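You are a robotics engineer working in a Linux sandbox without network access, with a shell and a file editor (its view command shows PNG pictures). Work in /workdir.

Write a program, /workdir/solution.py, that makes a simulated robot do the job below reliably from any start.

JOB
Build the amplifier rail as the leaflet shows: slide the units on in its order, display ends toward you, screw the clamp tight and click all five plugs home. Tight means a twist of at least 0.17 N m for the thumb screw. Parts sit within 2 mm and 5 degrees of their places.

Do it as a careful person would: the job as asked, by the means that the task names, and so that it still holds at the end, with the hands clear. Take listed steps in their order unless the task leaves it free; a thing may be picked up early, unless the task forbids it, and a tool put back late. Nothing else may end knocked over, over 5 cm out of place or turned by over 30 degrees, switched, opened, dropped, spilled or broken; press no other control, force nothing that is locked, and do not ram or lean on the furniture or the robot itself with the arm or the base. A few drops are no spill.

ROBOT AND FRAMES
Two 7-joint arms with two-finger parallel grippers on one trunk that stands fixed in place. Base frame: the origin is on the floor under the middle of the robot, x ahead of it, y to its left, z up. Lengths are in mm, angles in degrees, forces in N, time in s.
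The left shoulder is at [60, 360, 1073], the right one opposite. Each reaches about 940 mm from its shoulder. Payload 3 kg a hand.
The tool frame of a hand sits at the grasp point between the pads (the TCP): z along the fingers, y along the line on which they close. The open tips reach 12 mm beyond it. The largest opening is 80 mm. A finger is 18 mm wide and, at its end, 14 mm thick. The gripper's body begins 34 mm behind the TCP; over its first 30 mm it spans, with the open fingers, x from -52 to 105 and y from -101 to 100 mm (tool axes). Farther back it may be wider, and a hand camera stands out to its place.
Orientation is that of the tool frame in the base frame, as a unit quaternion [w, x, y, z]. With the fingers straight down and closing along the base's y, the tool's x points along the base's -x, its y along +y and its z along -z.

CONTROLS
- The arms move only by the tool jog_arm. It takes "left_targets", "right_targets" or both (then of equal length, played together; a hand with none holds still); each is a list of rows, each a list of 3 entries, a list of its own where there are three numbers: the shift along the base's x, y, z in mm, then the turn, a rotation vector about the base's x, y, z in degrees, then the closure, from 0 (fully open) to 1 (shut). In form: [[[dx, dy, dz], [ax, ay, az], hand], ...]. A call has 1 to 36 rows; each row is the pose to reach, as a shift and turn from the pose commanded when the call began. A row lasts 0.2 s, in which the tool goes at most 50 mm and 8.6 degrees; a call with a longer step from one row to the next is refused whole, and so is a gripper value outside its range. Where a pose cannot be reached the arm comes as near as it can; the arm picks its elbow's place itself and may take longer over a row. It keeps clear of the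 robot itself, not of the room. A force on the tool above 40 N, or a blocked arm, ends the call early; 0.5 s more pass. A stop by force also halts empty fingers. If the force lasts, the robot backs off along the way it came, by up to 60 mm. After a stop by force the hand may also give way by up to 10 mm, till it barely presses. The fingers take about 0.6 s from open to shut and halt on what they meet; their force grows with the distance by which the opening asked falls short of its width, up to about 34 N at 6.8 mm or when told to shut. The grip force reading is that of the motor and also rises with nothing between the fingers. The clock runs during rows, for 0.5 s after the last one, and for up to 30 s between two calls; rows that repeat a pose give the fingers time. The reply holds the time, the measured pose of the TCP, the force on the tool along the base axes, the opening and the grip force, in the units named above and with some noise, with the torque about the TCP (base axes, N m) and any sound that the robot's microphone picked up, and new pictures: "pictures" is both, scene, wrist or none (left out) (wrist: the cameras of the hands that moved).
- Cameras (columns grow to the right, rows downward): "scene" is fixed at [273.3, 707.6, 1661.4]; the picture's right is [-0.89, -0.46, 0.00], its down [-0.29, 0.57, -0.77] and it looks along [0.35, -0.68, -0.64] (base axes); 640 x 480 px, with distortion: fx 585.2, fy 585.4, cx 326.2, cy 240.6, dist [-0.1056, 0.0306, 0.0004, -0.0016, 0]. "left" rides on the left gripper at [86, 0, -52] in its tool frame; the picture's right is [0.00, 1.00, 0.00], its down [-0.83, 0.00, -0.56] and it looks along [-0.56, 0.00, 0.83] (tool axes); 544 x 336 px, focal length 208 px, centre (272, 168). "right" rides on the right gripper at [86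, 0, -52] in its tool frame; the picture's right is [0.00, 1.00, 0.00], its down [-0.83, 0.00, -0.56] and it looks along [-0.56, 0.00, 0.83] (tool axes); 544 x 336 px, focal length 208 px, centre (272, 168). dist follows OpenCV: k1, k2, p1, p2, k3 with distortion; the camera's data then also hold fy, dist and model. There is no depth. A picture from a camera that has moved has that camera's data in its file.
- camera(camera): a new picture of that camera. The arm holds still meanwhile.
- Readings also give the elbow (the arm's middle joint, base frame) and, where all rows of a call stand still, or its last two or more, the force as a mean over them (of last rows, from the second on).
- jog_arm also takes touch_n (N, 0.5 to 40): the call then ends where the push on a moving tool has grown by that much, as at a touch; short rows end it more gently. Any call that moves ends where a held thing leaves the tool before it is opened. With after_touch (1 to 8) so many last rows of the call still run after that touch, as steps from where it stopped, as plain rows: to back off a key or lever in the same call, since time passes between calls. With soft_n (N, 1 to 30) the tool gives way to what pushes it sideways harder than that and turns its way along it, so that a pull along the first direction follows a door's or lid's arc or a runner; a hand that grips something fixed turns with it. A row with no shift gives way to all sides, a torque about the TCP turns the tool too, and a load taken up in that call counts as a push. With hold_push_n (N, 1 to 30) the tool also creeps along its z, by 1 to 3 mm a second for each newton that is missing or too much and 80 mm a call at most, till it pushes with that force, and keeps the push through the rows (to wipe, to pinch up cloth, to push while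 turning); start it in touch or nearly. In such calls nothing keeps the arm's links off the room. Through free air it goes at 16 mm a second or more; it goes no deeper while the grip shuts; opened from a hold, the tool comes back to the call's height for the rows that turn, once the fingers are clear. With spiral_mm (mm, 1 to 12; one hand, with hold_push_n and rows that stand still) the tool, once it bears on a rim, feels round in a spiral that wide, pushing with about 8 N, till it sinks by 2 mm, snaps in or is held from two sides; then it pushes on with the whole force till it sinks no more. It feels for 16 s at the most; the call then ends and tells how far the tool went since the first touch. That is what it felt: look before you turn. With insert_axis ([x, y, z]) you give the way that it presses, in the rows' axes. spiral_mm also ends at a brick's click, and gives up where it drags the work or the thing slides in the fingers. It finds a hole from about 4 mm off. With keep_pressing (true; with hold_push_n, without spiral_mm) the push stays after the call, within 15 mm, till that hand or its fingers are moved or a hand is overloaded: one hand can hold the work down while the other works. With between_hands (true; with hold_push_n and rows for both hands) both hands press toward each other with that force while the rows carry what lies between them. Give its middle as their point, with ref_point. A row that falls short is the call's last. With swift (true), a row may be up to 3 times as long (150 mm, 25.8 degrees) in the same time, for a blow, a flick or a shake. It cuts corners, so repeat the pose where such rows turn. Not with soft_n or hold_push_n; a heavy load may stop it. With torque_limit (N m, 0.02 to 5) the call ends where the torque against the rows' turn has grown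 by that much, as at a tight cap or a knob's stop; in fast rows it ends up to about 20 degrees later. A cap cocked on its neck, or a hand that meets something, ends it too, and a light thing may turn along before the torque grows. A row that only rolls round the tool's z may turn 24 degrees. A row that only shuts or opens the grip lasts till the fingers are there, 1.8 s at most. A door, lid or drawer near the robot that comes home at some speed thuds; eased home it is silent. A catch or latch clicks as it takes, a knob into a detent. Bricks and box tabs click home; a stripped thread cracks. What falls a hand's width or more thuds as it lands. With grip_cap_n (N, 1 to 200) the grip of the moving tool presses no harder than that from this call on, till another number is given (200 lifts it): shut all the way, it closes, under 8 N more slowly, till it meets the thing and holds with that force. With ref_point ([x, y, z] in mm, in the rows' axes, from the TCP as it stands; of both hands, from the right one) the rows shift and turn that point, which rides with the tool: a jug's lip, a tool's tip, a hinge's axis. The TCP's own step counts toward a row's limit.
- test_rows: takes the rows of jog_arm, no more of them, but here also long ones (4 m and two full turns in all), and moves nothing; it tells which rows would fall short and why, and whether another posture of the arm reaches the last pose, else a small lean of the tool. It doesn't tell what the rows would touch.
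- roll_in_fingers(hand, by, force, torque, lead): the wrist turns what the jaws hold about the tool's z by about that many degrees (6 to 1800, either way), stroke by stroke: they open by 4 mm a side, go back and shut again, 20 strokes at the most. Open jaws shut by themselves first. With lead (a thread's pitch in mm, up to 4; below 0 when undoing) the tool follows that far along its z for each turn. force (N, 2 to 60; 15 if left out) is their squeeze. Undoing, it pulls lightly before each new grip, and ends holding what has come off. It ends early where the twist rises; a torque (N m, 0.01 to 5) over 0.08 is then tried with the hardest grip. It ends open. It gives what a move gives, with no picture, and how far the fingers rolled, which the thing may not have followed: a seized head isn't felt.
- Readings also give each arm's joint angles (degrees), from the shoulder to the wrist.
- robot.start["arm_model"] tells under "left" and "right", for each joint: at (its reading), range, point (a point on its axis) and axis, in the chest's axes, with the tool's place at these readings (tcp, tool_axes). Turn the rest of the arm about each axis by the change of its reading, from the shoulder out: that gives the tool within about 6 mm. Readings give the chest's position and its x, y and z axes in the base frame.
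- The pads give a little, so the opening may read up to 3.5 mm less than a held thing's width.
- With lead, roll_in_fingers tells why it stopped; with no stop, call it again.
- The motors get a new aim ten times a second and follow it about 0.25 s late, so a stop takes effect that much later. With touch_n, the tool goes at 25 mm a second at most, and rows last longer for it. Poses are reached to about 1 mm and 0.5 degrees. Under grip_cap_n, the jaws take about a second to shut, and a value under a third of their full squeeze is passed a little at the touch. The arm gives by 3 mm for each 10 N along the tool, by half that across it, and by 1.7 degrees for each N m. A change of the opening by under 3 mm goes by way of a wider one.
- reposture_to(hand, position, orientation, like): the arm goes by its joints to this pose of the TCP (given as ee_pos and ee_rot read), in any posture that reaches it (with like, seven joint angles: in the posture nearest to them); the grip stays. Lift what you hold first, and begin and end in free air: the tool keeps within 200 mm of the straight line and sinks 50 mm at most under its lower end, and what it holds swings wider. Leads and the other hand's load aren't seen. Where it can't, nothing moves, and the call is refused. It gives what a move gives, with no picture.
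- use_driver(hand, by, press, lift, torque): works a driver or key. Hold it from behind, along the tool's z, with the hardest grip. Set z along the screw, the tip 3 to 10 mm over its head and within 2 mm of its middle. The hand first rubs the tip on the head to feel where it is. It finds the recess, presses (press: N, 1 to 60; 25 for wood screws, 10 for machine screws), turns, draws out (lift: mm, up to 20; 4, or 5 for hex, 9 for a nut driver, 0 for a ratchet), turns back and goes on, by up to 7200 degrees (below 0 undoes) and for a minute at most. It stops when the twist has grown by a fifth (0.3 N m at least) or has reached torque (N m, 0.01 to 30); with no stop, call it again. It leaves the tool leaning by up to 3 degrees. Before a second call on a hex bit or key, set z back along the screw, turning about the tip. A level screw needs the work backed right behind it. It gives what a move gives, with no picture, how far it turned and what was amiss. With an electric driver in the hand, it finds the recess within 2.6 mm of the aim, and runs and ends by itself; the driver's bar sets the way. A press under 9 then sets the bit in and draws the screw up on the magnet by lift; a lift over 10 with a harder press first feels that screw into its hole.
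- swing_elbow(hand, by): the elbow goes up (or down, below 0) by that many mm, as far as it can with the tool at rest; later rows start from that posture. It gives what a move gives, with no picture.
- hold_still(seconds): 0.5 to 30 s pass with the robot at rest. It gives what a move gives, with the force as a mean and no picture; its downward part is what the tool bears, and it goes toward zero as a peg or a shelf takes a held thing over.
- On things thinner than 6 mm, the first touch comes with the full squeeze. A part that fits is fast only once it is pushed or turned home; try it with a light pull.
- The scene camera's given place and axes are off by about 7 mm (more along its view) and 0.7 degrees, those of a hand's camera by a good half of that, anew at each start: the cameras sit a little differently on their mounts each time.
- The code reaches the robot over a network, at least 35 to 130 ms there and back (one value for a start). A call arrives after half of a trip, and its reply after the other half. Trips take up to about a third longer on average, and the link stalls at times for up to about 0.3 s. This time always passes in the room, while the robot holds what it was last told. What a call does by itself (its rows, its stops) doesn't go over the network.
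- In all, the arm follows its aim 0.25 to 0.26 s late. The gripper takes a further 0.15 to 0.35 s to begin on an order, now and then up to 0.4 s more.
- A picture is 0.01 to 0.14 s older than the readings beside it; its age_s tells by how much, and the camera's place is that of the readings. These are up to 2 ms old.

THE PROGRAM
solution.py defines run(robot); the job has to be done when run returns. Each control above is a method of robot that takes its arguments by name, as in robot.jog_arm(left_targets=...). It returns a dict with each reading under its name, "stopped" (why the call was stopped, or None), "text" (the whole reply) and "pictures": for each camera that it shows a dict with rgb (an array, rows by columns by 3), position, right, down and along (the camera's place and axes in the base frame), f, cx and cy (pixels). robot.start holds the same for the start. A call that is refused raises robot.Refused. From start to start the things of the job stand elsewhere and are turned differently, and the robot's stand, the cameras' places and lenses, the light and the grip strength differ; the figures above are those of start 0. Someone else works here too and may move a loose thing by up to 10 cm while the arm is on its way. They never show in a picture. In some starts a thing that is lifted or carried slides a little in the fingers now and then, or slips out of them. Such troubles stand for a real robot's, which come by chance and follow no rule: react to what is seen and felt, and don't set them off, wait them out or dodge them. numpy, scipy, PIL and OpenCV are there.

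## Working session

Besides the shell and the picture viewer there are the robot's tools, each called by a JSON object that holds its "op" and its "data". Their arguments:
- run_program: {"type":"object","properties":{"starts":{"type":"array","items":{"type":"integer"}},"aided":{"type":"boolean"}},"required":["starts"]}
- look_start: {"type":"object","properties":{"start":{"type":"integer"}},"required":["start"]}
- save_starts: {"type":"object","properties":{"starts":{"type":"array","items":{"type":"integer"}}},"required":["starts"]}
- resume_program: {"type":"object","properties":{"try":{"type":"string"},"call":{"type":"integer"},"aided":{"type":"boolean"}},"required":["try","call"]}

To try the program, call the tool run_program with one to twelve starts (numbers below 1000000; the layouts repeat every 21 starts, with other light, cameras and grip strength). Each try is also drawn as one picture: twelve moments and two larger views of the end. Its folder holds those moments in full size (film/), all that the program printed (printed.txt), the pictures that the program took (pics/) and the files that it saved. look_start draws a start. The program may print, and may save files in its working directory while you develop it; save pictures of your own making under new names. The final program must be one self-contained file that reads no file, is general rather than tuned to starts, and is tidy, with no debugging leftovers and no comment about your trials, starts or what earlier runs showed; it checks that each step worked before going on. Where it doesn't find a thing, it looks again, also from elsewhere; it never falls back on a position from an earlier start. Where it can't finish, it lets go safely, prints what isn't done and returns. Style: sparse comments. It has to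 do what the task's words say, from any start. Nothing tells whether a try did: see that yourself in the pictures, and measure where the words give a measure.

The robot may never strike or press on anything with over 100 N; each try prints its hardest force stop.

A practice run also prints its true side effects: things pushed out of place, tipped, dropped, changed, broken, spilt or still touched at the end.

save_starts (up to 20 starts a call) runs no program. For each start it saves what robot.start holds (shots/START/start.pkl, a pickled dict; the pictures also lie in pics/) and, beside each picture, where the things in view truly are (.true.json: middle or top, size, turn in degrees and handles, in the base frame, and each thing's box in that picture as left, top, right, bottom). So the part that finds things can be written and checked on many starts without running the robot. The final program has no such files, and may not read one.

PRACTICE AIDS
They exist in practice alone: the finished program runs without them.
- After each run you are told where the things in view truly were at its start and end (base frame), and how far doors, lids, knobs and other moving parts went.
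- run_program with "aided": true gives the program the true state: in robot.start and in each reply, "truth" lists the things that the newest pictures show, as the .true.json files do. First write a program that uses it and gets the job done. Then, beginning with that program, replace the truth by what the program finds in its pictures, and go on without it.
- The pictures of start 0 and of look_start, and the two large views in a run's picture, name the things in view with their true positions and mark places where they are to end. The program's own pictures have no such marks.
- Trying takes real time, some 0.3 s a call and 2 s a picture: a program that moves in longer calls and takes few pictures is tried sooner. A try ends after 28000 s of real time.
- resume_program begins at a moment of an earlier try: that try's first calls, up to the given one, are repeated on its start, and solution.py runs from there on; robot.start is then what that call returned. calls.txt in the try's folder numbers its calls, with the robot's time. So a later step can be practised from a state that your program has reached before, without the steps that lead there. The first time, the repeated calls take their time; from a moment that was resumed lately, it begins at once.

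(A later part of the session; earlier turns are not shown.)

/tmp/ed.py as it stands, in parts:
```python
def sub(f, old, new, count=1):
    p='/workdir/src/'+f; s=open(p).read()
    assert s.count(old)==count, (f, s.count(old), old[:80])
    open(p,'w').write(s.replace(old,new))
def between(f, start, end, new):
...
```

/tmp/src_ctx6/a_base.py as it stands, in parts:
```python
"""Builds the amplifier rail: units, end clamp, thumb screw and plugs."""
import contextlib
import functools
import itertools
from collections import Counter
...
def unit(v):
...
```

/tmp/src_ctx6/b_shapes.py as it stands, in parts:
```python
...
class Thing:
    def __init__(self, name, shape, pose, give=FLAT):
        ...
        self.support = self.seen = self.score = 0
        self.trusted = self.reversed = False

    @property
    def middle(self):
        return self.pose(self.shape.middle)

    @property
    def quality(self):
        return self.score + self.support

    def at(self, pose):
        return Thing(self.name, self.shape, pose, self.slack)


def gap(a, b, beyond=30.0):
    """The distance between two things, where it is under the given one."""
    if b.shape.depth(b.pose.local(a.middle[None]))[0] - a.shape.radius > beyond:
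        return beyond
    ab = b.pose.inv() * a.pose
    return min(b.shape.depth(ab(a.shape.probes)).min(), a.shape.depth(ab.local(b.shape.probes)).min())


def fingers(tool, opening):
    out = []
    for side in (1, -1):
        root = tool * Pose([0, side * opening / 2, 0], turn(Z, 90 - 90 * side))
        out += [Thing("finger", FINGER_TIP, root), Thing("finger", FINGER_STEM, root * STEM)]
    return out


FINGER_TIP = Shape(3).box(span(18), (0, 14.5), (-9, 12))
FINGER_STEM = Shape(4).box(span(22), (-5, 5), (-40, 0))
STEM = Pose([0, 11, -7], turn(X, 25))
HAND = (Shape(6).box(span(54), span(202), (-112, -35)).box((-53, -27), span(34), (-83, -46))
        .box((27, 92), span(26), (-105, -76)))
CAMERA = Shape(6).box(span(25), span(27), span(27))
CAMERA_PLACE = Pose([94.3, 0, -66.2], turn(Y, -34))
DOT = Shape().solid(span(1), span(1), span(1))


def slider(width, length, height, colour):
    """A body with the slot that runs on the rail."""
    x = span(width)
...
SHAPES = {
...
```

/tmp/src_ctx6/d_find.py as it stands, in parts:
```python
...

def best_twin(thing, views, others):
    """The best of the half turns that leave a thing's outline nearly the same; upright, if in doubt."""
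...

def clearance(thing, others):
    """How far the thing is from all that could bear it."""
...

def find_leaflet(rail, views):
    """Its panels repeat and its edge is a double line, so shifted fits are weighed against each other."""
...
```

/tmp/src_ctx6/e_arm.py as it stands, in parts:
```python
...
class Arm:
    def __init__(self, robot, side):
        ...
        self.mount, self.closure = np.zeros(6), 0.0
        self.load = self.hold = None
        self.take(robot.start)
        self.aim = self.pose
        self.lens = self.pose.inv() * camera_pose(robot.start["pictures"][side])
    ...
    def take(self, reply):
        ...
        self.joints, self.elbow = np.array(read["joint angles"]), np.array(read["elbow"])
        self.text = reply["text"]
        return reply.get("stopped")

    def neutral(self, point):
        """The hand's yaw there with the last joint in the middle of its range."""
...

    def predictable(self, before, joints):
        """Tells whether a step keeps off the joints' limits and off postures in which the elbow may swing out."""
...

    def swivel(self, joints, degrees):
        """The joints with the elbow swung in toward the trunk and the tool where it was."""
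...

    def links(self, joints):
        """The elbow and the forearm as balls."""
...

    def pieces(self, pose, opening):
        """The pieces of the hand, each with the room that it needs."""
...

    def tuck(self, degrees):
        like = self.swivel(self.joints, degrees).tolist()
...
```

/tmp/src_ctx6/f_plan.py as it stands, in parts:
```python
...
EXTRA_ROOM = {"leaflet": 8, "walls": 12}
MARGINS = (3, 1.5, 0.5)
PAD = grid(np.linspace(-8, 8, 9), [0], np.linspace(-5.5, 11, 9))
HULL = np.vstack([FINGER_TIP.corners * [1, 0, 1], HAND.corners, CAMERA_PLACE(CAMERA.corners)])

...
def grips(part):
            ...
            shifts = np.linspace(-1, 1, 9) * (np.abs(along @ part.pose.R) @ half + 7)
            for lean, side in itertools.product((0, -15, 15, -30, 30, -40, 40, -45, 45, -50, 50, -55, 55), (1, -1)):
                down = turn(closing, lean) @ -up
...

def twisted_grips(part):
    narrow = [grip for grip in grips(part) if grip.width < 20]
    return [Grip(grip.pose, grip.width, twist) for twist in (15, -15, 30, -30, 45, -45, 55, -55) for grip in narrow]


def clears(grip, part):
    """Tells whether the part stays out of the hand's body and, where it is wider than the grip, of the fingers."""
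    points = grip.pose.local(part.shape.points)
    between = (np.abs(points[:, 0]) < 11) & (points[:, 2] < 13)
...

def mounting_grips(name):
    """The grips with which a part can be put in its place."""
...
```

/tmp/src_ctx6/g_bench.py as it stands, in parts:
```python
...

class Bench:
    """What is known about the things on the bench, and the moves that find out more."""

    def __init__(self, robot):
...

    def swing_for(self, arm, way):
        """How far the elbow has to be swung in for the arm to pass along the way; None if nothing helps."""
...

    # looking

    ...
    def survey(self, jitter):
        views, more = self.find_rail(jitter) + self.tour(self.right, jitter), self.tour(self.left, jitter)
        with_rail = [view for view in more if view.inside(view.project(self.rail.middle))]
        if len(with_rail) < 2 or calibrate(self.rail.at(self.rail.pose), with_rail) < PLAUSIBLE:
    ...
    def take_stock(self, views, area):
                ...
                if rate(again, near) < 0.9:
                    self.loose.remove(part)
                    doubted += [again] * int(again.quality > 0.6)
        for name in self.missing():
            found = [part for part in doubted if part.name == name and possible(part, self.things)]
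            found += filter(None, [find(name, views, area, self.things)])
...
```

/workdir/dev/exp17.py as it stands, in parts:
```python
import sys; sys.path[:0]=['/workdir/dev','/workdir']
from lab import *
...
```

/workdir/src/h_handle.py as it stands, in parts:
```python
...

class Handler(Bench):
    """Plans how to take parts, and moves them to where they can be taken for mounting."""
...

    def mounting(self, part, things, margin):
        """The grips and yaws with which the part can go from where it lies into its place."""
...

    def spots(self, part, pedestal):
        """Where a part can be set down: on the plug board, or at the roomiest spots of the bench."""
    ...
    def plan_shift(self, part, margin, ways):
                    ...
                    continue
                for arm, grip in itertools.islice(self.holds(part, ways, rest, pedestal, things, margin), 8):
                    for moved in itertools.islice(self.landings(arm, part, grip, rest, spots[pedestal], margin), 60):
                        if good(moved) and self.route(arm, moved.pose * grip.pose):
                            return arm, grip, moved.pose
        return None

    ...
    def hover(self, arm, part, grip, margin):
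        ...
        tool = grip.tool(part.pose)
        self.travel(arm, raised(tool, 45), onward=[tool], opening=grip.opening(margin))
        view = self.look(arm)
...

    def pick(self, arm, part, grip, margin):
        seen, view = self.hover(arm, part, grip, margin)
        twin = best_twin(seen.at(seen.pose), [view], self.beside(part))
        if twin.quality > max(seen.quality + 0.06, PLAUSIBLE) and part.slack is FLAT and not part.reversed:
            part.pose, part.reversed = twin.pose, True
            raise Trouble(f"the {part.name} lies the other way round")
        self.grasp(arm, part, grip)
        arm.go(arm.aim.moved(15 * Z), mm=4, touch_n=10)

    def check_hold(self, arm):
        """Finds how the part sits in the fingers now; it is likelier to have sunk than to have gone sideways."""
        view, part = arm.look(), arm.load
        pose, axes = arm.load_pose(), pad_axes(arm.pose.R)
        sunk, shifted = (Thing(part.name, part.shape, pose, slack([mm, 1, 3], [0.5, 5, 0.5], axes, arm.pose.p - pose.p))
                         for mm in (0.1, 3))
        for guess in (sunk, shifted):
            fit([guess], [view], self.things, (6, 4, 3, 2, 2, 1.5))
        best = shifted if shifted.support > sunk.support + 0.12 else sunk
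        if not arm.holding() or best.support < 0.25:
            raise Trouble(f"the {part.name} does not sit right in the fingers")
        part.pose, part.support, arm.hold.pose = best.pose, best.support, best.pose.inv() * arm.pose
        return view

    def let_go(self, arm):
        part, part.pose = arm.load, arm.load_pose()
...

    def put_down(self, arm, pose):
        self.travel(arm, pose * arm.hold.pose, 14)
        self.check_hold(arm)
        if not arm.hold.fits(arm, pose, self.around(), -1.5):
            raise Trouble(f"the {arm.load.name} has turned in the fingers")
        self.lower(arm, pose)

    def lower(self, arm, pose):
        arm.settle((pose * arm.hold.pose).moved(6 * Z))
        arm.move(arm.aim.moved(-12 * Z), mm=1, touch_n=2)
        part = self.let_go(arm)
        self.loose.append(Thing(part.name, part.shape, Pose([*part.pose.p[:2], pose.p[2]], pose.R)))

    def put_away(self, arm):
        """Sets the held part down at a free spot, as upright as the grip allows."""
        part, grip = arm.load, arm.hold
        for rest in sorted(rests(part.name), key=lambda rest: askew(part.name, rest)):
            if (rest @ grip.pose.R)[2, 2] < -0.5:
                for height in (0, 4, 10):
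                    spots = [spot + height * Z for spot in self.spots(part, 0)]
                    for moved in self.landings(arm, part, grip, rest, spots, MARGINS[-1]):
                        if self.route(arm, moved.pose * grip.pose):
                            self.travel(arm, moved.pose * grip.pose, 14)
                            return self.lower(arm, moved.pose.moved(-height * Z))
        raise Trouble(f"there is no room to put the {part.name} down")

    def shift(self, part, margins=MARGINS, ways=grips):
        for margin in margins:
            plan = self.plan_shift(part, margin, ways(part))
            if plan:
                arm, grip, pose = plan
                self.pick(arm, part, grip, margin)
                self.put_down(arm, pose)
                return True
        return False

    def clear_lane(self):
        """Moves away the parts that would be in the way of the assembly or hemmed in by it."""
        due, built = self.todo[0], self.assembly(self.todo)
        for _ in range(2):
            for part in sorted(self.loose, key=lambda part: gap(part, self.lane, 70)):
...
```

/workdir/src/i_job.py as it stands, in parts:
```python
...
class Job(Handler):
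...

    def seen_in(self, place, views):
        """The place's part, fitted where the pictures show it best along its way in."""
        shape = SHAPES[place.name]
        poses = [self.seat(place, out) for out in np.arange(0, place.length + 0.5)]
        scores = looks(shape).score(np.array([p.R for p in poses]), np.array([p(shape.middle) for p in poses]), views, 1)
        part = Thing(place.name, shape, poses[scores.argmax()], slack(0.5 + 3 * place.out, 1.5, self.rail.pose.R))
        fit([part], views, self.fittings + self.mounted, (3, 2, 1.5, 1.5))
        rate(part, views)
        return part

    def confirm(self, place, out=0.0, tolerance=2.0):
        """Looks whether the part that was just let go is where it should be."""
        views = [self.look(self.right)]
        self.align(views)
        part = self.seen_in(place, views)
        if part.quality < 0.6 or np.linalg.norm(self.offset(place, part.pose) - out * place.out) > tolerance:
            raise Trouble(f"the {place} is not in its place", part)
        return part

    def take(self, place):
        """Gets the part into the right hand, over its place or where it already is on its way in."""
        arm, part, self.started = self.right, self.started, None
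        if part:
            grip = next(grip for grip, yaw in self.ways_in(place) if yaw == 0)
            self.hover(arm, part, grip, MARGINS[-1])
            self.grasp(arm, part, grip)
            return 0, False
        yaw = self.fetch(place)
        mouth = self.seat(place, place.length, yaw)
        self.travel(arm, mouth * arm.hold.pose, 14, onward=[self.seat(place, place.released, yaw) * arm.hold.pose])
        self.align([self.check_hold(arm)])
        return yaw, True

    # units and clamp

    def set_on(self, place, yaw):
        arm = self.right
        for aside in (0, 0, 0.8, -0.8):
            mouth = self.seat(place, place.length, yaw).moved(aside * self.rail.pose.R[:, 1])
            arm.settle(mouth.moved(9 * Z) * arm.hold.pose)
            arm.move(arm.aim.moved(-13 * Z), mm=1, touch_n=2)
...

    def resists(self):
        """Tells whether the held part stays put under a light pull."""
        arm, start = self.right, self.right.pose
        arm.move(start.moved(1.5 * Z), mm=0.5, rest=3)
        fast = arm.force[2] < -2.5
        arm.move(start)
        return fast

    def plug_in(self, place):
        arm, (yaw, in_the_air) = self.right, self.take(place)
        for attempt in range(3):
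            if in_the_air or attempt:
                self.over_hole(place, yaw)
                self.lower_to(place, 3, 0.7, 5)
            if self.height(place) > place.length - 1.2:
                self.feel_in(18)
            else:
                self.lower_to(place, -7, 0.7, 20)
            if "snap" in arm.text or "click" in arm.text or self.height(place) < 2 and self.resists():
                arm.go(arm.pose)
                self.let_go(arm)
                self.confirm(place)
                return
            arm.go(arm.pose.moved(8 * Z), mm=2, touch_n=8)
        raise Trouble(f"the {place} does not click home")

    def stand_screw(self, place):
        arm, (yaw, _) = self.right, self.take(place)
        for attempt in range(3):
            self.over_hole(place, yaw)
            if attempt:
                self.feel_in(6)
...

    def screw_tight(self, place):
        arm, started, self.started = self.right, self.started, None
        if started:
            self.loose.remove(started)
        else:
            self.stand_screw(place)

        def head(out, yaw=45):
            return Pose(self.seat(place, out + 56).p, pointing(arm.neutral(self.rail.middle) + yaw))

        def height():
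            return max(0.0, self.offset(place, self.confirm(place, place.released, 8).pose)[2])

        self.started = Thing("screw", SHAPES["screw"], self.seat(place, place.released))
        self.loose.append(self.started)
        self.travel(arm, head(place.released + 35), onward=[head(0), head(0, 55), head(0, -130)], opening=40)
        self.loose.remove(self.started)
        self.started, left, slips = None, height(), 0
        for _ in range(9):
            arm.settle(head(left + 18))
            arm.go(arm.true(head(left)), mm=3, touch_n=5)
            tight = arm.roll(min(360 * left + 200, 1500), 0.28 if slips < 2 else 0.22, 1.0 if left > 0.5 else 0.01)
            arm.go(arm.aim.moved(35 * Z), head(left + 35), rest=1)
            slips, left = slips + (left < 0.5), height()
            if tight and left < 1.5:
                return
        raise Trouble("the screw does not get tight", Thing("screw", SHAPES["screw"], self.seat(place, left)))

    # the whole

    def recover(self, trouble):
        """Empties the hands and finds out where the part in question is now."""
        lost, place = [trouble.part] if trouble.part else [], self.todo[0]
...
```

```bash
cd /workdir/dev; cat > /tmp/e1.py <<'E'
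import sys; sys.path.insert(0,'/workdir/dev')
from ed import *
sub('a_base.py','import contextlib\n','import contextlib\nimport copy\n')
sub('b_shapes.py','        self.trusted = self.reversed = False\n','        self.trusted, self.stuck, self.doubts = False, False, 0\n')

# ---- finding
between('d_find.py','def best_twin(','def clearance(','''def seam(thing, views):
    """How much more clearly the end unit's seam shows where this pose has it than on the other side."""
    lines = np.zeros(2)
    for view in views if thing.name == "end unit" else ():
        eye = thing.pose.local(view.camera.p)
        face, strips = [6 * np.sign(eye[0])], np.arange(-3, 3.1, 0.25)[:, None]
        upright = grid(face, [11], np.arange(9, 34, 0.7))[:, None] + strips * Y
        level = grid(face, np.arange(13, 29, 0.7), [26.5])[:, None] + strips * Z
        both = thing.pose(np.vstack([upright, level]) * np.reshape([1, 1, 1, 1, -1, 1], (2, 1, 1, 3)))
        if abs(unit(eye)[0]) > 0.45 and view.shows(both[:, :, 12].reshape(-1, 3)).all():
            grey = np.log(sample(view.rgb, view.project(both)).mean(3) + 4)
            lines += np.median(np.abs(2 * grey[..., 4:-4] - grey[..., :-8] - grey[..., 8:]).max(2), 1)
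    return np.clip(np.log((lines[0] + 0.01) / (lines[1] + 0.01)), -1, 1)


def best_twin(thing, views, others, lead=0.0):
    """The best of the half turns that leave a thing's outline nearly the same; upright, if in doubt."""
    if thing.name == "screw":
        axis = thing.pose.R[:, 2]
        level = unit(np.cross(Z, axis) + 1e-6 * np.cross(X, axis))
        thing.pose.R = np.array([np.cross(level, axis), level, axis]).T
    if thing.name not in PARTS or thing.name == "screw":
        return thing
    middle = Pose(thing.shape.middle)
    twins = [thing.at(thing.pose * middle * Pose(R=turn(axis, 180)) * middle.inv()) for axis in (X, Y, Z)]
    for twin in twins:
        fit([twin], views, others, (2, 1.5, 1.5))
        rate(twin, views)
    return max([thing] + twins, key=lambda twin: merit(twin, others) + 0.15 * seam(twin, views) + lead * (twin is thing))


''')
sub('d_find.py','''def find_leaflet(''','''def find_held(part, tool, view, others):
    """The part as it sits between the pads now. It is likelier to have sunk than to have turned or gone sideways."""
    axes = pad_axes(tool.R)
    slides = grid(np.arange(-6, 7, 2), np.arange(-24, 3, 1.5), np.arange(-21, 22, 3))
    turns = turn(slides[:, 2:] * axes[:, 1], 1)
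    middles = tool.p + turns @ (part.middle - tool.p) + slides[:, :2] @ axes[:, [0, 2]].T
    turns = turns @ part.pose.R
    i = (looks(part.shape).score(turns, middles, [view], 2) - np.abs(slides) @ [0.01, 0.003, 0.004]).argmax()
    starts = [(part.pose.moved(-sunk * axes[:, 2]), 0.1) for sunk in (0, 2, 4, 7, 10)]
    starts += [(part.pose, 3), (Pose(middles[i] - turns[i] @ part.shape.middle, turns[i]), 1)]
    guesses = [Thing(part.name, part.shape, pose, slack([mm, 1, 2], [0.5, 5, 0.5], axes, tool.p - pose.p))
               for pose, mm in starts]
    for guess in guesses:
        fit([guess], [view], others)

    def worth(guess):
        change = guess.pose * part.pose.inv()
        along, _, up = np.abs((change(tool.p) - tool.p) @ axes)
        shown = min(1, guess.seen / (guesses[0].seen + 1))
        return guess.support * shown ** 0.5 - min(0.1 * along, 0.12) - 0.004 * up - 0.006 * change.apart(Pose())[1]

    return max(guesses, key=worth)


def find_leaflet(''')

# ---- arm
sub('e_arm.py','''        self.load = self.hold = None
''','''        self.load = self.hold = None
        self.clicked = False
''')
sub('e_arm.py','''        self.text = reply["text"]
''','''        self.text = reply["text"]
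        sounds = "".join(line for line in self.text.splitlines() if line.startswith("heard"))
        self.clicked |= "snap" in sounds or "click" in sounds
''')
between('e_arm.py','    def predictable(','    def swivel(','''    def within(self, joints):
        low, high = np.transpose(self.model["range"])
        return ((low + 3 < joints) & (joints < high - 3)).all()

    def doubt(self, before, joints):
        """How far the elbow may stray from its forecast in a step; it does where two joints line up."""
        if joints[1] < 22 and abs(joints[2]) > 45:
            return 30.0
        if abs(joints[5]) < 15 or np.abs(joints - before).max() > 30:
            return 2 + 0.35 * np.linalg.norm(self.chain(joints)[1][3] - self.chain(before)[1][3])
        return 0.0

''')
between('e_arm.py','    def links(','    def pieces(','''    def links(self, joints, doubt=0.0):
        """The elbow and the forearm as balls, each with the room that it needs."""
        elbow, wrist = self.chain(joints)[1][3:5]
        return [(Thing("arm", DOT, Pose(elbow + k * (wrist - elbow))), (68 if k else 125) + doubt * (1 - 0.8 * k))
                for k in (0, 0.25, 0.5, 0.75, 1)]

''')
sub('e_arm.py','''    def tuck(self, degrees):''','''    def loaded(self, part, grip, joints):
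        """The arm as it would be with the part in its fingers."""
        arm = copy.copy(self)
        arm.aim, arm.joints, arm.opening = grip.tool(part.pose), joints, grip.width
        arm.load, arm.hold = part, Grip(grip.pose, grip.width)
        return arm

    def tuck(self, degrees):''')

# ---- grips
sub('f_plan.py','(0, -15, 15, -30, 30, -40, 40, -45, 45, -50, 50, -55, 55), (1, -1)):','LEANS, (1, -1)):')
sub('f_plan.py','MARGINS = (3, 1.5, 0.5)\n','MARGINS = (3, 1.5, 0.5)\nLEANS = [0] + [side * lean for lean in (15, 22, 30, 35, 40, 45, 50, 55) for side in (-1, 1)]\n')
between('f_plan.py','def twisted_grips(','def clears(','''def twisted_grips(part):
    """Grips across the part's corners, as far as the pads still straighten it."""
    plain = [(grip, heading([grip.width, min(18, np.ptp(grip.pose.local(part.shape.corners)[:, 0]))])) for grip in grips(part)]
    return [Grip(grip.pose, grip.width, twist) for twist in (15, -15, 30, -30, 45, -45, 55, -55)
            for grip, most in plain if abs(twist) < most]


''')
sub('f_plan.py','''def mounting_grips(name):''','''EFFORTS = [(margin, grips) for margin in MARGINS] + [(margin, twisted_grips) for margin in MARGINS[1:]]


def mounting_grips(name):''')

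# ---- routes
between('g_bench.py','    def swing_for(','    # looking','''    @property
    def tall(self):
        return [thing for thing in self.around() if thing.name in ("leaflet", "walls")]

    def postures(self, arm, joints):
        """The joints with the elbow swung in or out by more and more steps, while the arm stays clear."""
        yield 0, joints
        last = {1: joints, -1: joints}
        for count, side in itertools.product((1, 2, 3), (1, -1)):
            if side in last:
                last[side] = arm.swivel(last[side], side * SWING)
                if arm.within(last[side]) and not in_the_way(arm.links(last[side]), self.tall, -15):
                    yield side * count, last[side]
                else:
                    del last[side]

    def swing_for(self, arm, first, steps):
        """How often the elbow has to be swung in for the arm to pass the steps, and the joints after them."""
        things = self.tall + self.room[:1]
        for swing, joints in self.postures(arm, first):
            doubt = 0
            for pose in steps:
                before, joints = joints, arm.follow(joints, pose)
                doubt = min(250, doubt + arm.doubt(before, joints))
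                if not arm.within(joints) or in_the_way(arm.links(joints, doubt), things, 0):
                    break
            else:
                return swing, joints
        return None

    def hand_passes(self, arm, steps):
        tall = self.tall
        for pose in steps:
            load = [(arm.load.at(pose * arm.hold.pose.inv()), 0)] if arm.load else []
            if arm.stretch(pose) > 716 or in_the_way(arm.pieces(pose, arm.opening) + load, tall, -3):
                return False
        return True

    def route(self, arm, goal, onward=()):
        """A way up over everything and across that keeps off the leaflet and the walls, and the joints at its end."""
        tops = [thing.pose(thing.shape.corners)[:, 2].max() for thing in self.things if thing.name != "leaflet"]
        hull = np.vstack([HULL, arm.hold.pose.local(arm.load.shape.corners)]) if arm.load else HULL
        hang = max(-(hull @ pose.R[2]).min() for pose in arm.steps([goal], 1000, 15) + [arm.aim])
        height = max(tops + [TABLE + 80]) + (25 if arm.load else 12) + hang
        up, over = (Pose([*pose.p[:2], max(height, pose.p[2])], pose.R) for pose in (arm.aim, goal))
        down = arm.steps([goal, *onward], 40, 10, over)
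        if not self.hand_passes(arm, down):
            return None
        first, ways = functools.reduce(arm.follow, arm.steps([up]), arm.joints), [[up, over]]
        for lo, hi in OPEN_AIR if self.rail else ():
            inner = [Pose(self.rail.pose(np.clip(self.rail.pose.local(end.p), lo, hi)), end.R) for end in (up, over)]
            ways.append([up, *inner, over])
        for way in ways:
            legs, passage = [arm.steps([end], 40, 10, start) for start, end in zip(way, way[1:])], (0, first)
            if self.hand_passes(arm, sum(legs, [])):
                for leg in legs + [down]:
                    passage = passage and self.swing_for(arm, passage[1], leg)
                if passage:
                    return way, passage[1]
        return None

    def prepare(self, arm, leg):
        """Swings the elbow to where the next leg of the way needs it."""
        passage = self.swing_for(arm, arm.joints, arm.steps(leg, 40, 10))
        if not passage:
            raise Trouble("no free way for the elbow")
        if passage[0]:
            arm.go(arm.aim.moved(15 * Z))
        for _ in range(abs(passage[0])):
            arm.tuck(SWING * np.sign(passage[0]))

    def travel(self, arm, goal, short=0.0, onward=(), opening=None):
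        """Goes to the goal, or stays that much above it."""
        other = self.left if arm is self.right else self.right
        if goal is not arm.home and other.aim.apart(other.home)[0] > 40:
            self.travel(other, other.home)
        route = self.route(arm, goal, onward)
        if not route:
            raise Trouble("no free way for the arm")
        (up, *across), pace, end = route[0], 30 if arm.load else 45, goal.moved(short * Z)
        if max(up.apart(arm.aim)) > 1:
            arm.go(up, mm=pace)
        arm.closure = 1 - opening / 80 if opening else arm.closure
        for pose in across:
            if max(pose.apart(arm.aim)) > 1:
                self.prepare(arm, [pose])
                arm.go(pose, mm=pace, rest=1)
        self.prepare(arm, [goal, *onward])
        low, drop = end.p[2] < TABLE + 140, arm.aim.p[2] - end.p[2]
        if low and drop > 70:
            arm.go(end.moved(50 * Z), mm=pace, rest=1)
        if low:
            arm.go(end, mm=5, rest=1, touch_n=8)
        elif abs(drop) > 1 or opening and arm.opening < opening - 3:
            arm.go(end, mm=pace, rest=2)

''')
sub('g_bench.py','''

class Bench:''','''OPEN_AIR = [((-150, -150, 130), (400, 20, 300)), ((0, -150, 130), (300, -60, 300)), ((80, -90, 200), (200, -50, 300))]
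SWING = 35


class Bench:''')
sub('g_bench.py','''        views, more = self.find_rail(jitter) + self.tour(self.right, jitter), self.tour(self.left, jitter)
''','''        views = self.find_rail(jitter) + self.tour(self.right, jitter)
        fit([self.rail], views, reaches=(3, 2, 2, 1.5, 1.5, 1, 1), mounts=[self.right.mount])
        more = self.tour(self.left, jitter)
''')

# ---- handling
between('h_handle.py','    def mounting(','    def spots(','''    def lifted(self, arm, part, grip):
        """The arm as it would be after taking the part; None if it cannot get there."""
        tool = grip.tool(part.pose)
        route = self.route(arm, raised(tool, HOVER), [tool])
        return route and arm.loaded(part, grip, route[1])

    def mounting(self, part, things, margin):
        """The grips and yaws with which the part can go from where it lies into its place."""
        place = next(place for place in self.todo if place.name == part.name)
        for grip, yaw in self.ways_in(place):
            loaded = grip.fits(self.right, part.pose, things, margin) and self.lifted(self.right, part, grip)
            if loaded and self.route(loaded, *self.way_in(place, yaw, grip)):
                yield grip, yaw

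    def way_in(self, place, yaw, grip):
        mouth, end = (self.seat(place, out, yaw) * grip.pose for out in (place.length, place.released))
        return mouth, [end]

    def holds(self, part, ways, rest, pedestal, things, margin):
        """The arms and grips that can take the part and set it down in that rest."""
        tried = set()
        for grip in ways:
            R = rest @ grip.pose.R
            height = drop(part.shape, rest) + rest[2] @ (grip.pose.p - part.shape.middle)
            if R[2, 2] > -0.55 or abs(R[2, 1]) > 0.35 or height < headroom(R, pedestal - margin) - 0.01:
                continue
            for arm in (self.right, self.left):
                kind = (arm, grip.twist, *np.round(R.ravel(), 1))
                if kind not in tried and grip.fits(arm, part.pose, things + [part] * bool(grip.twist), margin):
                    tried.add(kind)
                    loaded = self.lifted(arm, part, grip)
                    if loaded:
                        yield arm, grip, loaded

''')
sub('h_handle.py','''                for arm, grip in itertools.islice(self.holds(part, ways, rest, pedestal, things, margin), 8):
                    for moved in itertools.islice(self.landings(arm, part, grip, rest, spots[pedestal], margin), 60):
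                        if good(moved) and self.route(arm, moved.pose * grip.pose):
                            return arm, grip, moved.pose
''','''                for arm, grip, loaded in itertools.islice(self.holds(part, ways, rest, pedestal, things, margin), 8):
                    landings = itertools.islice(self.landings(arm, part, grip, rest, spots[pedestal], margin), 60)
                    for moved in itertools.islice(filter(good, landings), 5):
                        if self.route(loaded, moved.pose * grip.pose):
                            return arm, grip, moved.pose
''')
sub('h_handle.py','self.travel(arm, raised(tool, 45), onward=[tool]','self.travel(arm, raised(tool, HOVER), onward=[tool]')
sub('h_handle.py','''class Handler(Bench):''','''HOVER = 45


class Handler(Bench):''')
sub('h_handle.py','''        self.loose.remove(part)
        if not arm.holding():''','''        self.loose.remove(part)
        for other in self.loose:
            other.stuck &= gap(other, part, 150) == 150
        if not arm.holding():''')
between('h_handle.py','    def pick(','    def let_go(','''    def pick(self, arm, part, grip, margin):
        seen, view = self.hover(arm, part, grip, margin)
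        others = self.beside(part)
        if part.slack is FLAT and part.doubts < 2 and best_twin(seen, [view], others, 0.06) is not seen:
            views = [view] + self.views_of(part.middle, 2)
            fit([seen], views, others)
            rate(seen, views)
            part.pose, part.doubts = best_twin(seen, views, others).pose, part.doubts + 1
            raise Trouble(f"the {part.name} may lie the other way round")
        self.grasp(arm, part, grip)
        arm.go(arm.aim.moved(15 * Z), mm=4, touch_n=10)

    def check_hold(self, arm):
        view, part = arm.look(), arm.load
        if not arm.holding():
            raise Trouble(f"the {part.name} has left the fingers")
        found = find_held(part.at(arm.load_pose()), arm.pose, view, self.things)
        if found.support < 0.25:
            raise Trouble(f"the {part.name} does not sit right in the fingers")
        part.pose, part.support, arm.hold.pose = found.pose, found.support, found.pose.inv() * arm.pose
        return view

''')
between('h_handle.py','    def put_down(',None,'''    def put_down(self, arm, pose):
        self.travel(arm, pose * arm.hold.pose, 28)
        self.check_hold(arm)
        if not arm.hold.fits(arm, pose, self.around(), -1.5):
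            raise Trouble(f"the {arm.load.name} has turned in the fingers")
        self.lower(arm, pose)

    def lower(self, arm, pose):
        """Sets the held part down by touch."""
        tool = pose * arm.hold.pose
        if not arm.move(arm.true(tool.moved(20 * Z)), arm.true(tool.moved(6 * Z)), mm=3, rest=1, touch_n=3):
            arm.move(arm.true(tool.moved(-12 * Z)), mm=1, touch_n=2)
        part = self.let_go(arm)
        self.loose.append(Thing(part.name, part.shape, Pose([*part.pose.p[:2], pose.p[2]], pose.R)))

    def put_away(self, arm):
        """Sets the held part down at a free spot, as upright as the grip allows."""
        part, grip = arm.load, arm.hold
        level = [rest for rest in rests(part.name) if (rest @ grip.pose.R)[2, 2] < -0.5]
        for rest, height in itertools.product(sorted(level, key=lambda rest: askew(part.name, rest)), (0, 4, 10)):
            spots = [spot + height * Z for spot in self.spots(part, 0)]
            for moved in itertools.islice(self.landings(arm, part, grip, rest, spots, MARGINS[-1]), 30):
                if self.route(arm, moved.pose * grip.pose):
                    self.travel(arm, moved.pose * grip.pose, 35)
                    return self.lower(arm, moved.pose.moved(-height * Z))
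        raise Trouble(f"there is no room to put the {part.name} down")

    def shift(self, part, efforts=EFFORTS):
        """Moves the part to a better spot, if there is a way to."""
        for margin, ways in [] if part.stuck else efforts:
            plan = self.plan_shift(part, margin, ways(part))
            if plan:
                arm, grip, pose = plan
                self.pick(arm, part, grip, margin)
                self.put_down(arm, pose)
                return True
        part.stuck |= efforts[-1] == EFFORTS[-1]
        return False

    def blockers(self, part):
        """The loose parts without which a hand could take this one."""
        fixed, found = self.fittings + self.mounted + self.room, Counter()
        others = [other for other in self.loose if other is not part and gap(other, part, 150) < 150]
        for grip, arm in itertools.product(grips(part) if others else (), (self.left, self.right)):
            if grip.fits(arm, part.pose, fixed, MARGINS[1]):
                found[in_the_way(arm.pieces(grip.tool(part.pose), grip.opening(MARGINS[1])), others, MARGINS[1])] += 1
        return [other for other, _ in found.most_common() if other]

    def free(self, part):
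        return self.shift(part) or any(self.shift(other) for other in self.blockers(part))

    def clear_lane(self):
        """Moves away the parts that would be in the way of the assembly or hemmed in by it."""
        due, built = self.todo[0], self.assembly(self.todo)

        def hinders(part):
            room = gap(part, self.lane, 70)
            small = due.name in SLIDERS and part.name not in SLIDERS
            return room < 3 or small and room < 70 and not any(self.mounting(part, self.around(part) + built, MARGINS[0]))

        for _ in range(2):
            for part in sorted(self.loose, key=lambda part: gap(part, self.lane, 70)):
                if part in self.loose and not part.stuck and [part] != self.candidates(due)[:1] and hinders(part):
                    self.free(part)

    def candidates(self, place):
        parts = [part for part in self.loose if part.name == place.name]
        return sorted(parts, key=lambda part: (part.stuck, gap(part, self.lane, 500)))

    def fetch(self, place):
        """Gets a part for the place into the right hand, and tells with which yaw it is to go in."""
        for _ in range(8):
            if not self.candidates(place):
                self.look_for(place.name)
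            if not self.candidates(place):
                raise Trouble(f"no {place.name} was found")
            self.clear_lane()
            part = self.candidates(place)[0]
            for margin, effort in zip(MARGINS, EFFORTS):
                for grip, yaw in self.mounting(part, self.around(part), margin):
                    self.pick(self.right, part, grip, margin)
                    return yaw
                if self.shift(part, [effort]):
                    break
            else:
                if not (self.shift(part, EFFORTS[len(MARGINS):]) or self.free(part) or not self.candidates(place)[0].stuck):
                    raise Trouble(f"the {part.name} cannot be gripped where it lies", part)
        raise Trouble(f"the {place.name} could not be made ready")
''')

# ---- job
between('i_job.py','    def seen_in(','    # units and clamp','''    def seen_in(self, place, views):
        """The place's part, fitted where the pictures show it best along its way in."""
        shape, give = SHAPES[place.name], slack(0.5 + 3 * place.out, 1.5, self.rail.pose.R)
        poses = [self.seat(place, out) for out in np.arange(0, place.length + 0.5)]
        scores = looks(shape).score(np.array([p.R for p in poses]), np.array([p(shape.middle) for p in poses]), views, 1)
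        parts = [Thing(place.name, shape, poses[i], give) for i in (round(place.released), 0, scores.argmax())]
        for part in parts:
            fit([part], views, self.fittings + self.mounted, (3, 2, 1.5, 1.5))
            rate(part, views)
        return max(parts, key=lambda part: part.quality + 0.1 * (part is parts[1] and not place.released))

    def confirm(self, place, out=0.0):
        """Looks whether the part that was just let go is in its place, or at most that far out; tells how far."""
        for again in (False, True):
            views = self.views_of(self.seat(place)(SHAPES[place.name].middle)) if again else [self.look(self.right)]
            self.align(views)
            part = self.seen_in(place, views)
            offset = self.offset(place, part.pose)
            left = np.clip(offset @ place.out, -1.5, out)
            if part.quality > 0.6 and np.linalg.norm(offset - left * place.out) < 2:
                return max(left, 0.0)
        raise Trouble(f"the {place} is not in its place", part)

    def take(self, place):
        """Gets the part into the right hand, over its place or where it already is on its way in."""
        arm, part, self.started = self.right, self.started, None
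        if part in self.loose:
            grip = min(self.ways_in(place), key=lambda way: way[1])
            grip = Grip(Pose(R=turn(Z, grip[1])) * grip[0].pose, grip[0].width)
            self.hover(arm, part, grip, MARGINS[-1])
            self.grasp(arm, part, grip)
            return 0, False
        yaw = self.fetch(place)
        mouth, onward = self.way_in(place, yaw, arm.hold)
        self.travel(arm, mouth, 22, onward)
        self.align([self.check_hold(arm)])
        near = any(np.less(arm.hold.pose.apart(grip.pose), (7, 12)).all() for grip in mounting_grips(place.name))
        if not near or not arm.hold.fits(arm, self.seat(place, place.released, yaw), self.around(), -1.5):
            raise Trouble(f"the {place.name} has slid in the fingers")
        return yaw, True

''')
between('i_job.py','    def resists(','    def stand_screw(','''    def resists(self):
        """Tells whether the held part stays put under a light pull."""
        arm, start = self.right, self.right.pose
        fast = arm.move(arm.aim.moved(4 * Z), mm=0.4, rest=1, touch_n=4) and arm.pose.p[2] < start.p[2] + 1.5
        arm.move(arm.aim.moved(-10 * Z), mm=0.7, touch_n=15)
        arm.go(arm.pose, rest=1)
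        return bool(fast)

    def plug_in(self, place):
        arm, (yaw, in_the_air) = self.right, self.take(place)
        for attempt in range(3):
            arm.clicked = False
            if in_the_air or attempt:
                self.over_hole(place, yaw)
                self.lower_to(place, 3, 0.7, 5)
            if self.height(place) > place.length - 1.2:
                self.feel_in(18)
            if not arm.clicked and self.height(place) < place.length - 1.2:
                self.lower_to(place, -9, 0.7, 23)
            arm.go(arm.pose, rest=1)
            home = self.height(place) < 4 and (arm.clicked or self.resists())
            if home or arm.move(arm.aim.moved((place.length + 4 - self.height(place)) * Z), mm=0.7, touch_n=6):
                if not home:
                    self.lower_to(place, -9, 0.7, 23)
                    arm.go(arm.pose, rest=1)
                self.let_go(arm)
                self.confirm(place)
                return
        raise Trouble(f"the {place} does not click home")

''')
between('i_job.py','    def screw_tight(','    # the whole','''    def screw_tight(self, place):
        arm, started, self.started = self.right, self.started, None
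        if started in self.loose:
            self.loose.remove(started)
        else:
            self.stand_screw(place)

        def head(out, yaw=45):
            return Pose(self.seat(place, out + 56).p, pointing(arm.neutral(self.rail.middle) + yaw))

        def come_over(out):
            if max(arm.aim.apart(head(out + 35))) > 15:
                self.started = Thing("screw", SHAPES["screw"], self.seat(place, out))
                self.loose.append(self.started)
                self.travel(arm, head(out + 35), onward=[head(0), head(0, 55), head(0, -130)], opening=40)
                self.loose.remove(self.started)
                self.started = None

        come_over(place.released)
        left, slips = self.confirm(place, 12), 0
        for _ in range(9):
            come_over(left)
            arm.settle(head(left + 18))
            arm.go(arm.true(head(left)), mm=3, touch_n=5)
            tight = arm.roll(min(360 * left + 200, 1500), 0.28 if slips < 2 else 0.22, 1.0 if left > 0.5 else 0.01)
            arm.go(arm.aim.moved(35 * Z), head(left + 35), rest=1)
            slips, left = slips + (left < 0.5), self.confirm(place, 12)
            if tight and left < 1.5:
                return
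        raise Trouble("the screw does not get tight", Thing("screw", SHAPES["screw"], self.seat(place, left)))

''')
E
python /tmp/e1.py && cd .. && ./build.sh dev/hook.py && python -c "import solution" && rm -f log.txt; grep -n "heard" runs/027_start30/calls.txt | head -3; grep -n -i "heard" -r runs/015_start3/printed.txt | head -3
```

```text
1993 solution.py
32:z -5 p [ 749.2 -122.8  807.4] e [-1.2 -0.  -5.3] F [-0.3 -0.6  7.6] w 17.4 t 178.2 | heard: snap stops so far: 1, the hardest at 40 N
66:z -5 p [ 749.  -136.2  806. ] e [-0.8  0.4 -5.6] F [ 0.  -0.2  7.4] w 17.7 t 209.7 | heard: snap stops so far: 1, the hardest at 40 N
```

```bash
cd /workdir/dev; cat > /tmp/e2.py <<'E'
import sys; sys.path.insert(0,'/workdir/dev')
from ed import *
sub('e_arm.py','if line.startswith("heard"))','if "heard" in line)')
sub('i_job.py','''            grip = min(self.ways_in(place), key=lambda way: way[1])
            grip = Grip(Pose(R=turn(Z, grip[1])) * grip[0].pose, grip[0].width)
''','''            grip, yaw = self.ways_in(place)[0]
            grip = Grip(Pose(R=turn(Z, yaw)) * grip.pose, grip.width)
''')
E
python /tmp/e2.py; python - <<'E'
import sys; sys.path.insert(0,'/workdir')
import truthlib
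for t in truthlib.truth(11): print({k:t[k] for k in t if k!='box'})
for n in range(20):
    T=truthlib.truth(n); print(n,len(T),[ (t['name'],t.get('centre'),t.get('yaw')) for t in T if 'board' in t['name'] or 'rail' in t['name'] or 'leaf' in t['name']])
E
grep -n "true\|rail\|board\|leaf" /workdir/runs/027_start30/printed.txt | head
```

```text
{'name': 'amplifier plug', 'centre': [609.0, -11.0, 752.0], 'size': [10.0, 18.0, 24.0], 'yaw': 107.0, 'tilt': 0, 'foot_top_z': [740.0, 764.0]}
{'name': 'amplifier plug', 'centre': [622.0, -165.0, 752.0], 'size': [10.0, 18.0, 24.0], 'yaw': -173.0, 'tilt': 0, 'foot_top_z': [740.0, 764.0]}
{'name': 'amplifier plug', 'centre': [684.0, -166.0, 758.0], 'size': [10.0, 18.0, 24.0], 'yaw': 127.0, 'tilt': 0, 'foot_top_z': [746.0, 770.0]}
{'name': 'amplifier plug', 'centre': [701.0, -44.0, 752.0], 'size': [10.0, 18.0, 24.0], 'yaw': 38.0, 'tilt': 0, 'foot_top_z': [740.0, 764.0]}
{'name': 'end clamp', 'centre': [560.0, -464.0, 750.0], 'size': [18.0, 50.0, 20.0], 'yaw': -122.0, 'tilt': 0, 'foot_top_z': [740.0, 760.0]}
{'name': 'end unit', 'centre': [726.0, -375.0, 758.0], 'size': [12.0, 72.0, 36.0], 'yaw': 9.0, 'tilt': 0, 'foot_top_z': [740.0, 776.0]}
{'name': 'gateway unit', 'centre': [583.0, -355.0, 758.0], 'size': [24.0, 72.0, 36.0], 'yaw': 85.0, 'tilt': 0, 'foot_top_z': [740.0, 776.0]}
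{'name': 'plug board', 'centre': [764.0, -6.0, 753.0], 'size': [136.0, 110.0, 26.0], 'yaw': -85.0, 'tilt': 0, 'foot_top_z': [740.0, 766.0]}
{'name': 'rail amplifier', 'centre': [563.0, -263.0, 759.0], 'size': [12.0, 72.0, 38.0], 'yaw': 127.0, 'tilt': 0, 'foot_top_z': [740.0, 778.0]}
{'name': 'rail amplifier', 'centre': [672.0, -491.0, 759.0], 'size': [12.0, 72.0, 38.0], 'yaw': 51.0, 'tilt': 0, 'foot_top_z': [740.0, 778.0]}
{'name': 'rail amplifier', 'centre': [674.0, -577.0, 759.0], 'size': [12.0, 72.0, 38.0], 'yaw': -96.0, 'tilt': 0, 'foot_top_z': [740.0, 778.0]}
{'name': 'rail amplifier', 'centre': [784.0, -552.0, 759.0], 'size': [12.0, 72.0, 38.0], 'yaw': 82.0, 'tilt': 0, 'foot_top_z': [740.0, 778.0]}
{'name': 'terminal plug', 'centre': [755.0, 136.0, 752.0], 'size': [12.0, 24.0, 24.0], 'yaw': 130.0, 'tilt': 0, 'foot_top_z': [740.0, 764.0]}
{'name': 'thumb screw', 'centre': [587.0, -74.0, 748.0], 'size': [24.0, 24.0, 58.0], 'yaw': 31.0, 'tilt': 78, 'foot_top_z': [728.0, 769.0]}
0 14 [('plug board', [715.0, 102.0, 753.0], -90.0), ('rail amplifier', [574.0, -448.0, 759.0], 37.0), ('rail amplifier', [665.0, -382.0, 759.0], -168.0), ('rail amplifier', [677.0, -297.0, 759.0], -104.0), ('rail amplifier', [801.0, -195.0, 759.0], 39.0)]
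1 14 [('plug board', [715.0, 102.0, 753.0], -90.0), ('rail amplifier', [636.0, -125.0, 759.0], -149.0), ('rail amplifier', [657.0, -219.0, 759.0], 46.0), ('rail amplifier', [687.0, -368.0, 759.0], 121.0), ('rail amplifier', [705.0, -299.0, 759.0], 66.0)]
2 14 [('rail amplifier', [651.0, -74.0, 759.0], 97.0), ('rail amplifier', [674.0, -266.0, 759.0], 113.0), ('rail amplifier', [682.0, -152.0, 759.0], 116.0), ('rail amplifier', [685.0, -376.0, 759.0], -106.0)]
3 15 [('amplifier rail leaflet', [941.0, -160.0, 873.0], -88.0), ('plug board', [715.0, 52.0, 753.0], -90.0), ('rail amplifier', [630.0, -412.0, 759.0], -140.0), ('rail amplifier', [639.0, -201.0, 759.0], 101.0), ('rail amplifier', [642.0, -323.0, 759.0], -178.0), ('rail amplifier', [750.0, -460.0, 759.0], 111.0)]
4 15 [('plug board', [765.0, 102.0, 753.0], -90.0), ('rail amplifier', [645.0, -529.0, 759.0], 171.0), ('rail amplifier', [682.0, -286.0, 759.0], 6.0), ('rail amplifier', [717.0, -433.0, 759.0], -89.0), ('rail amplifier', [788.0, -338.0, 759.0], -72.0)]
5 15 [('amplifier rail leaflet', [959.0, -111.0, 873.0], -91.0), ('plug board', [715.0, 52.0, 753.0], -90.0), ('rail amplifier', [607.0, -199.0, 759.0], 83.0), ('rail amplifier', [616.0, -271.0, 759.0], 154.0), ('rail amplifier', [644.0, -341.0, 759.0], -65.0), ('rail amplifier', [940.0, -487.0, 759.0], 166.0)]
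6 14 [('plug board', [715.0, 102.0, 753.0], -90.0), ('rail amplifier', [581.0, -468.0, 759.0], 100.0), ('rail amplifier', [611.0, -52.0, 759.0], 165.0), ('rail amplifier', [745.0, -258.0, 759.0], -11.0), ('rail amplifier', [771.0, -423.0, 759.0], -62.0)]
7 14 [('plug board', [735.0, 71.0, 753.0], -106.0), ('rail amplifier', [560.0, -146.0, 759.0], -51.0), ('rail amplifier', [581.0, -372.0, 759.0], 69.0), ('rail amplifier', [719.0, -350.0, 759.0], -169.0), ('rail amplifier', [819.0, -521.0, 759.0], 130.0)]
8 14 [('plug board', [794.0, 91.0, 753.0], -82.0), ('rail amplifier', [622.0, -324.0, 759.0], 136.0), ('rail amplifier', [635.0, -504.0, 759.0], -175.0), ('rail amplifier', [642.0, -404.0, 759.0], 82.0), ('rail amplifier', [776.0, -438.0, 759.0], 91.0)]
9 14 [('plug board', [739.0, -11.0, 753.0], -86.0), ('rail amplifier', [648.0, -626.0, 759.0], 15.0), ('rail amplifier', [656.0, -426.0, 759.0], 18.0), ('rail amplifier', [734.0, -399.0, 759.0], 2.0), ('rail amplifier', [797.0, -621.0, 759.0], -11.0)]
10 14 [('plug board', [715.0, 52.0, 753.0], -90.0), ('rail amplifier', [569.0, -420.0, 759.0], 169.0), ('rail amplifier', [665.0, -344.0, 759.0], 46.0), ('rail amplifier', [765.0, -302.0, 759.0], -113.0), ('rail amplifier', [788.0, -185.0, 759.0], 13.0)]
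11 14 [('plug board', [764.0, -6.0, 753.0], -85.0), ('rail amplifier', [563.0, -263.0, 759.0], 127.0), ('rail amplifier', [672.0, -491.0, 759.0], 51.0), ('rail amplifier', [674.0, -577.0, 759.0], -96.0), ('rail amplifier', [784.0, -552.0, 759.0], 82.0)]
12 14 [('plug board', [715.0, 52.0, 753.0], -90.0), ('rail amplifier', [633.0, -301.0, 759.0], 58.0), ('rail amplifier', [699.0, -413.0, 759.0], 85.0), ('rail amplifier', [722.0, -543.0, 759.0], -77.0), ('rail amplifier', [868.0, -442.0, 759.0], -3.0)]
13 14 [('plug board', [715.0, 2.0, 753.0], -90.0), ('rail amplifier', [612.0, -630.0, 759.0], -166.0), ('rail amplifier', [617.0, -436.0, 759.0], 176.0), ('rail amplifier', [799.0, -231.0, 759.0], -18.0), ('rail amplifier', [838.0, -532.0, 759.0], 154.0)]
14 14 [('plug board', [661.0, 118.0, 753.0], -82.0), ('rail amplifier', [655.0, -461.0, 759.0], 137.0), ('rail amplifier', [672.0, -376.0, 759.0], -87.0), ('rail amplifier', [702.0, -80.0, 759.0], -148.0), ('rail amplifier', [800.0, -362.0, 759.0], 110.0)]
15 14 [('plug board', [715.0, 52.0, 753.0], -90.0), ('rail amplifier', [601.0, -310.0, 759.0], 91.0), ('rail amplifier', [616.0, -90.0, 759.0], 10.0), ('rail amplifier', [622.0, -265.0, 759.0], -66.0), ('rail amplifier', [642.0, -193.0, 759.0], 9.0)]
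16 14 [('plug board', [751.0, 61.0, 753.0], -90.0), ('rail amplifier', [574.0, -419.0, 759.0], -115.0), ('rail amplifier', [592.0, -83.0, 759.0], -118.0), ('rail amplifier', [625.0, -535.0, 759.0], 24.0), ('rail amplifier', [651.0, -280.0, 759.0], 160.0)]
17 14 [('plug board', [765.0, 102.0, 753.0], -90.0), ('rail amplifier', [614.0, -300.0, 759.0], -104.0), ('rail amplifier', [704.0, -73.0, 759.0], -30.0), ('rail amplifier', [723.0, -235.0, 759.0], -79.0), ('rail amplifier', [733.0, -413.0, 759.0], -31.0)]
18 14 [('plug board', [765.0, 52.0, 753.0], -90.0), ('rail amplifier', [639.0, -202.0, 759.0], -162.0), ('rail amplifier', [652.0, -277.0, 759.0], -98.0), ('rail amplifier', [701.0, -533.0, 759.0], -117.0), ('rail amplifier', [842.0, -132.0, 759.0], 7.0)]
19 14 [('plug board', [715.0, 2.0, 753.0], -90.0), ('rail amplifier', [568.0, -588.0, 759.0], -31.0), ('rail amplifier', [622.0, -335.0, 759.0], 84.0), ('rail amplifier', [741.0, -431.0, 759.0], -21.0), ('rail amplifier', [797.0, -463.0, 759.0], 13.0)]
```

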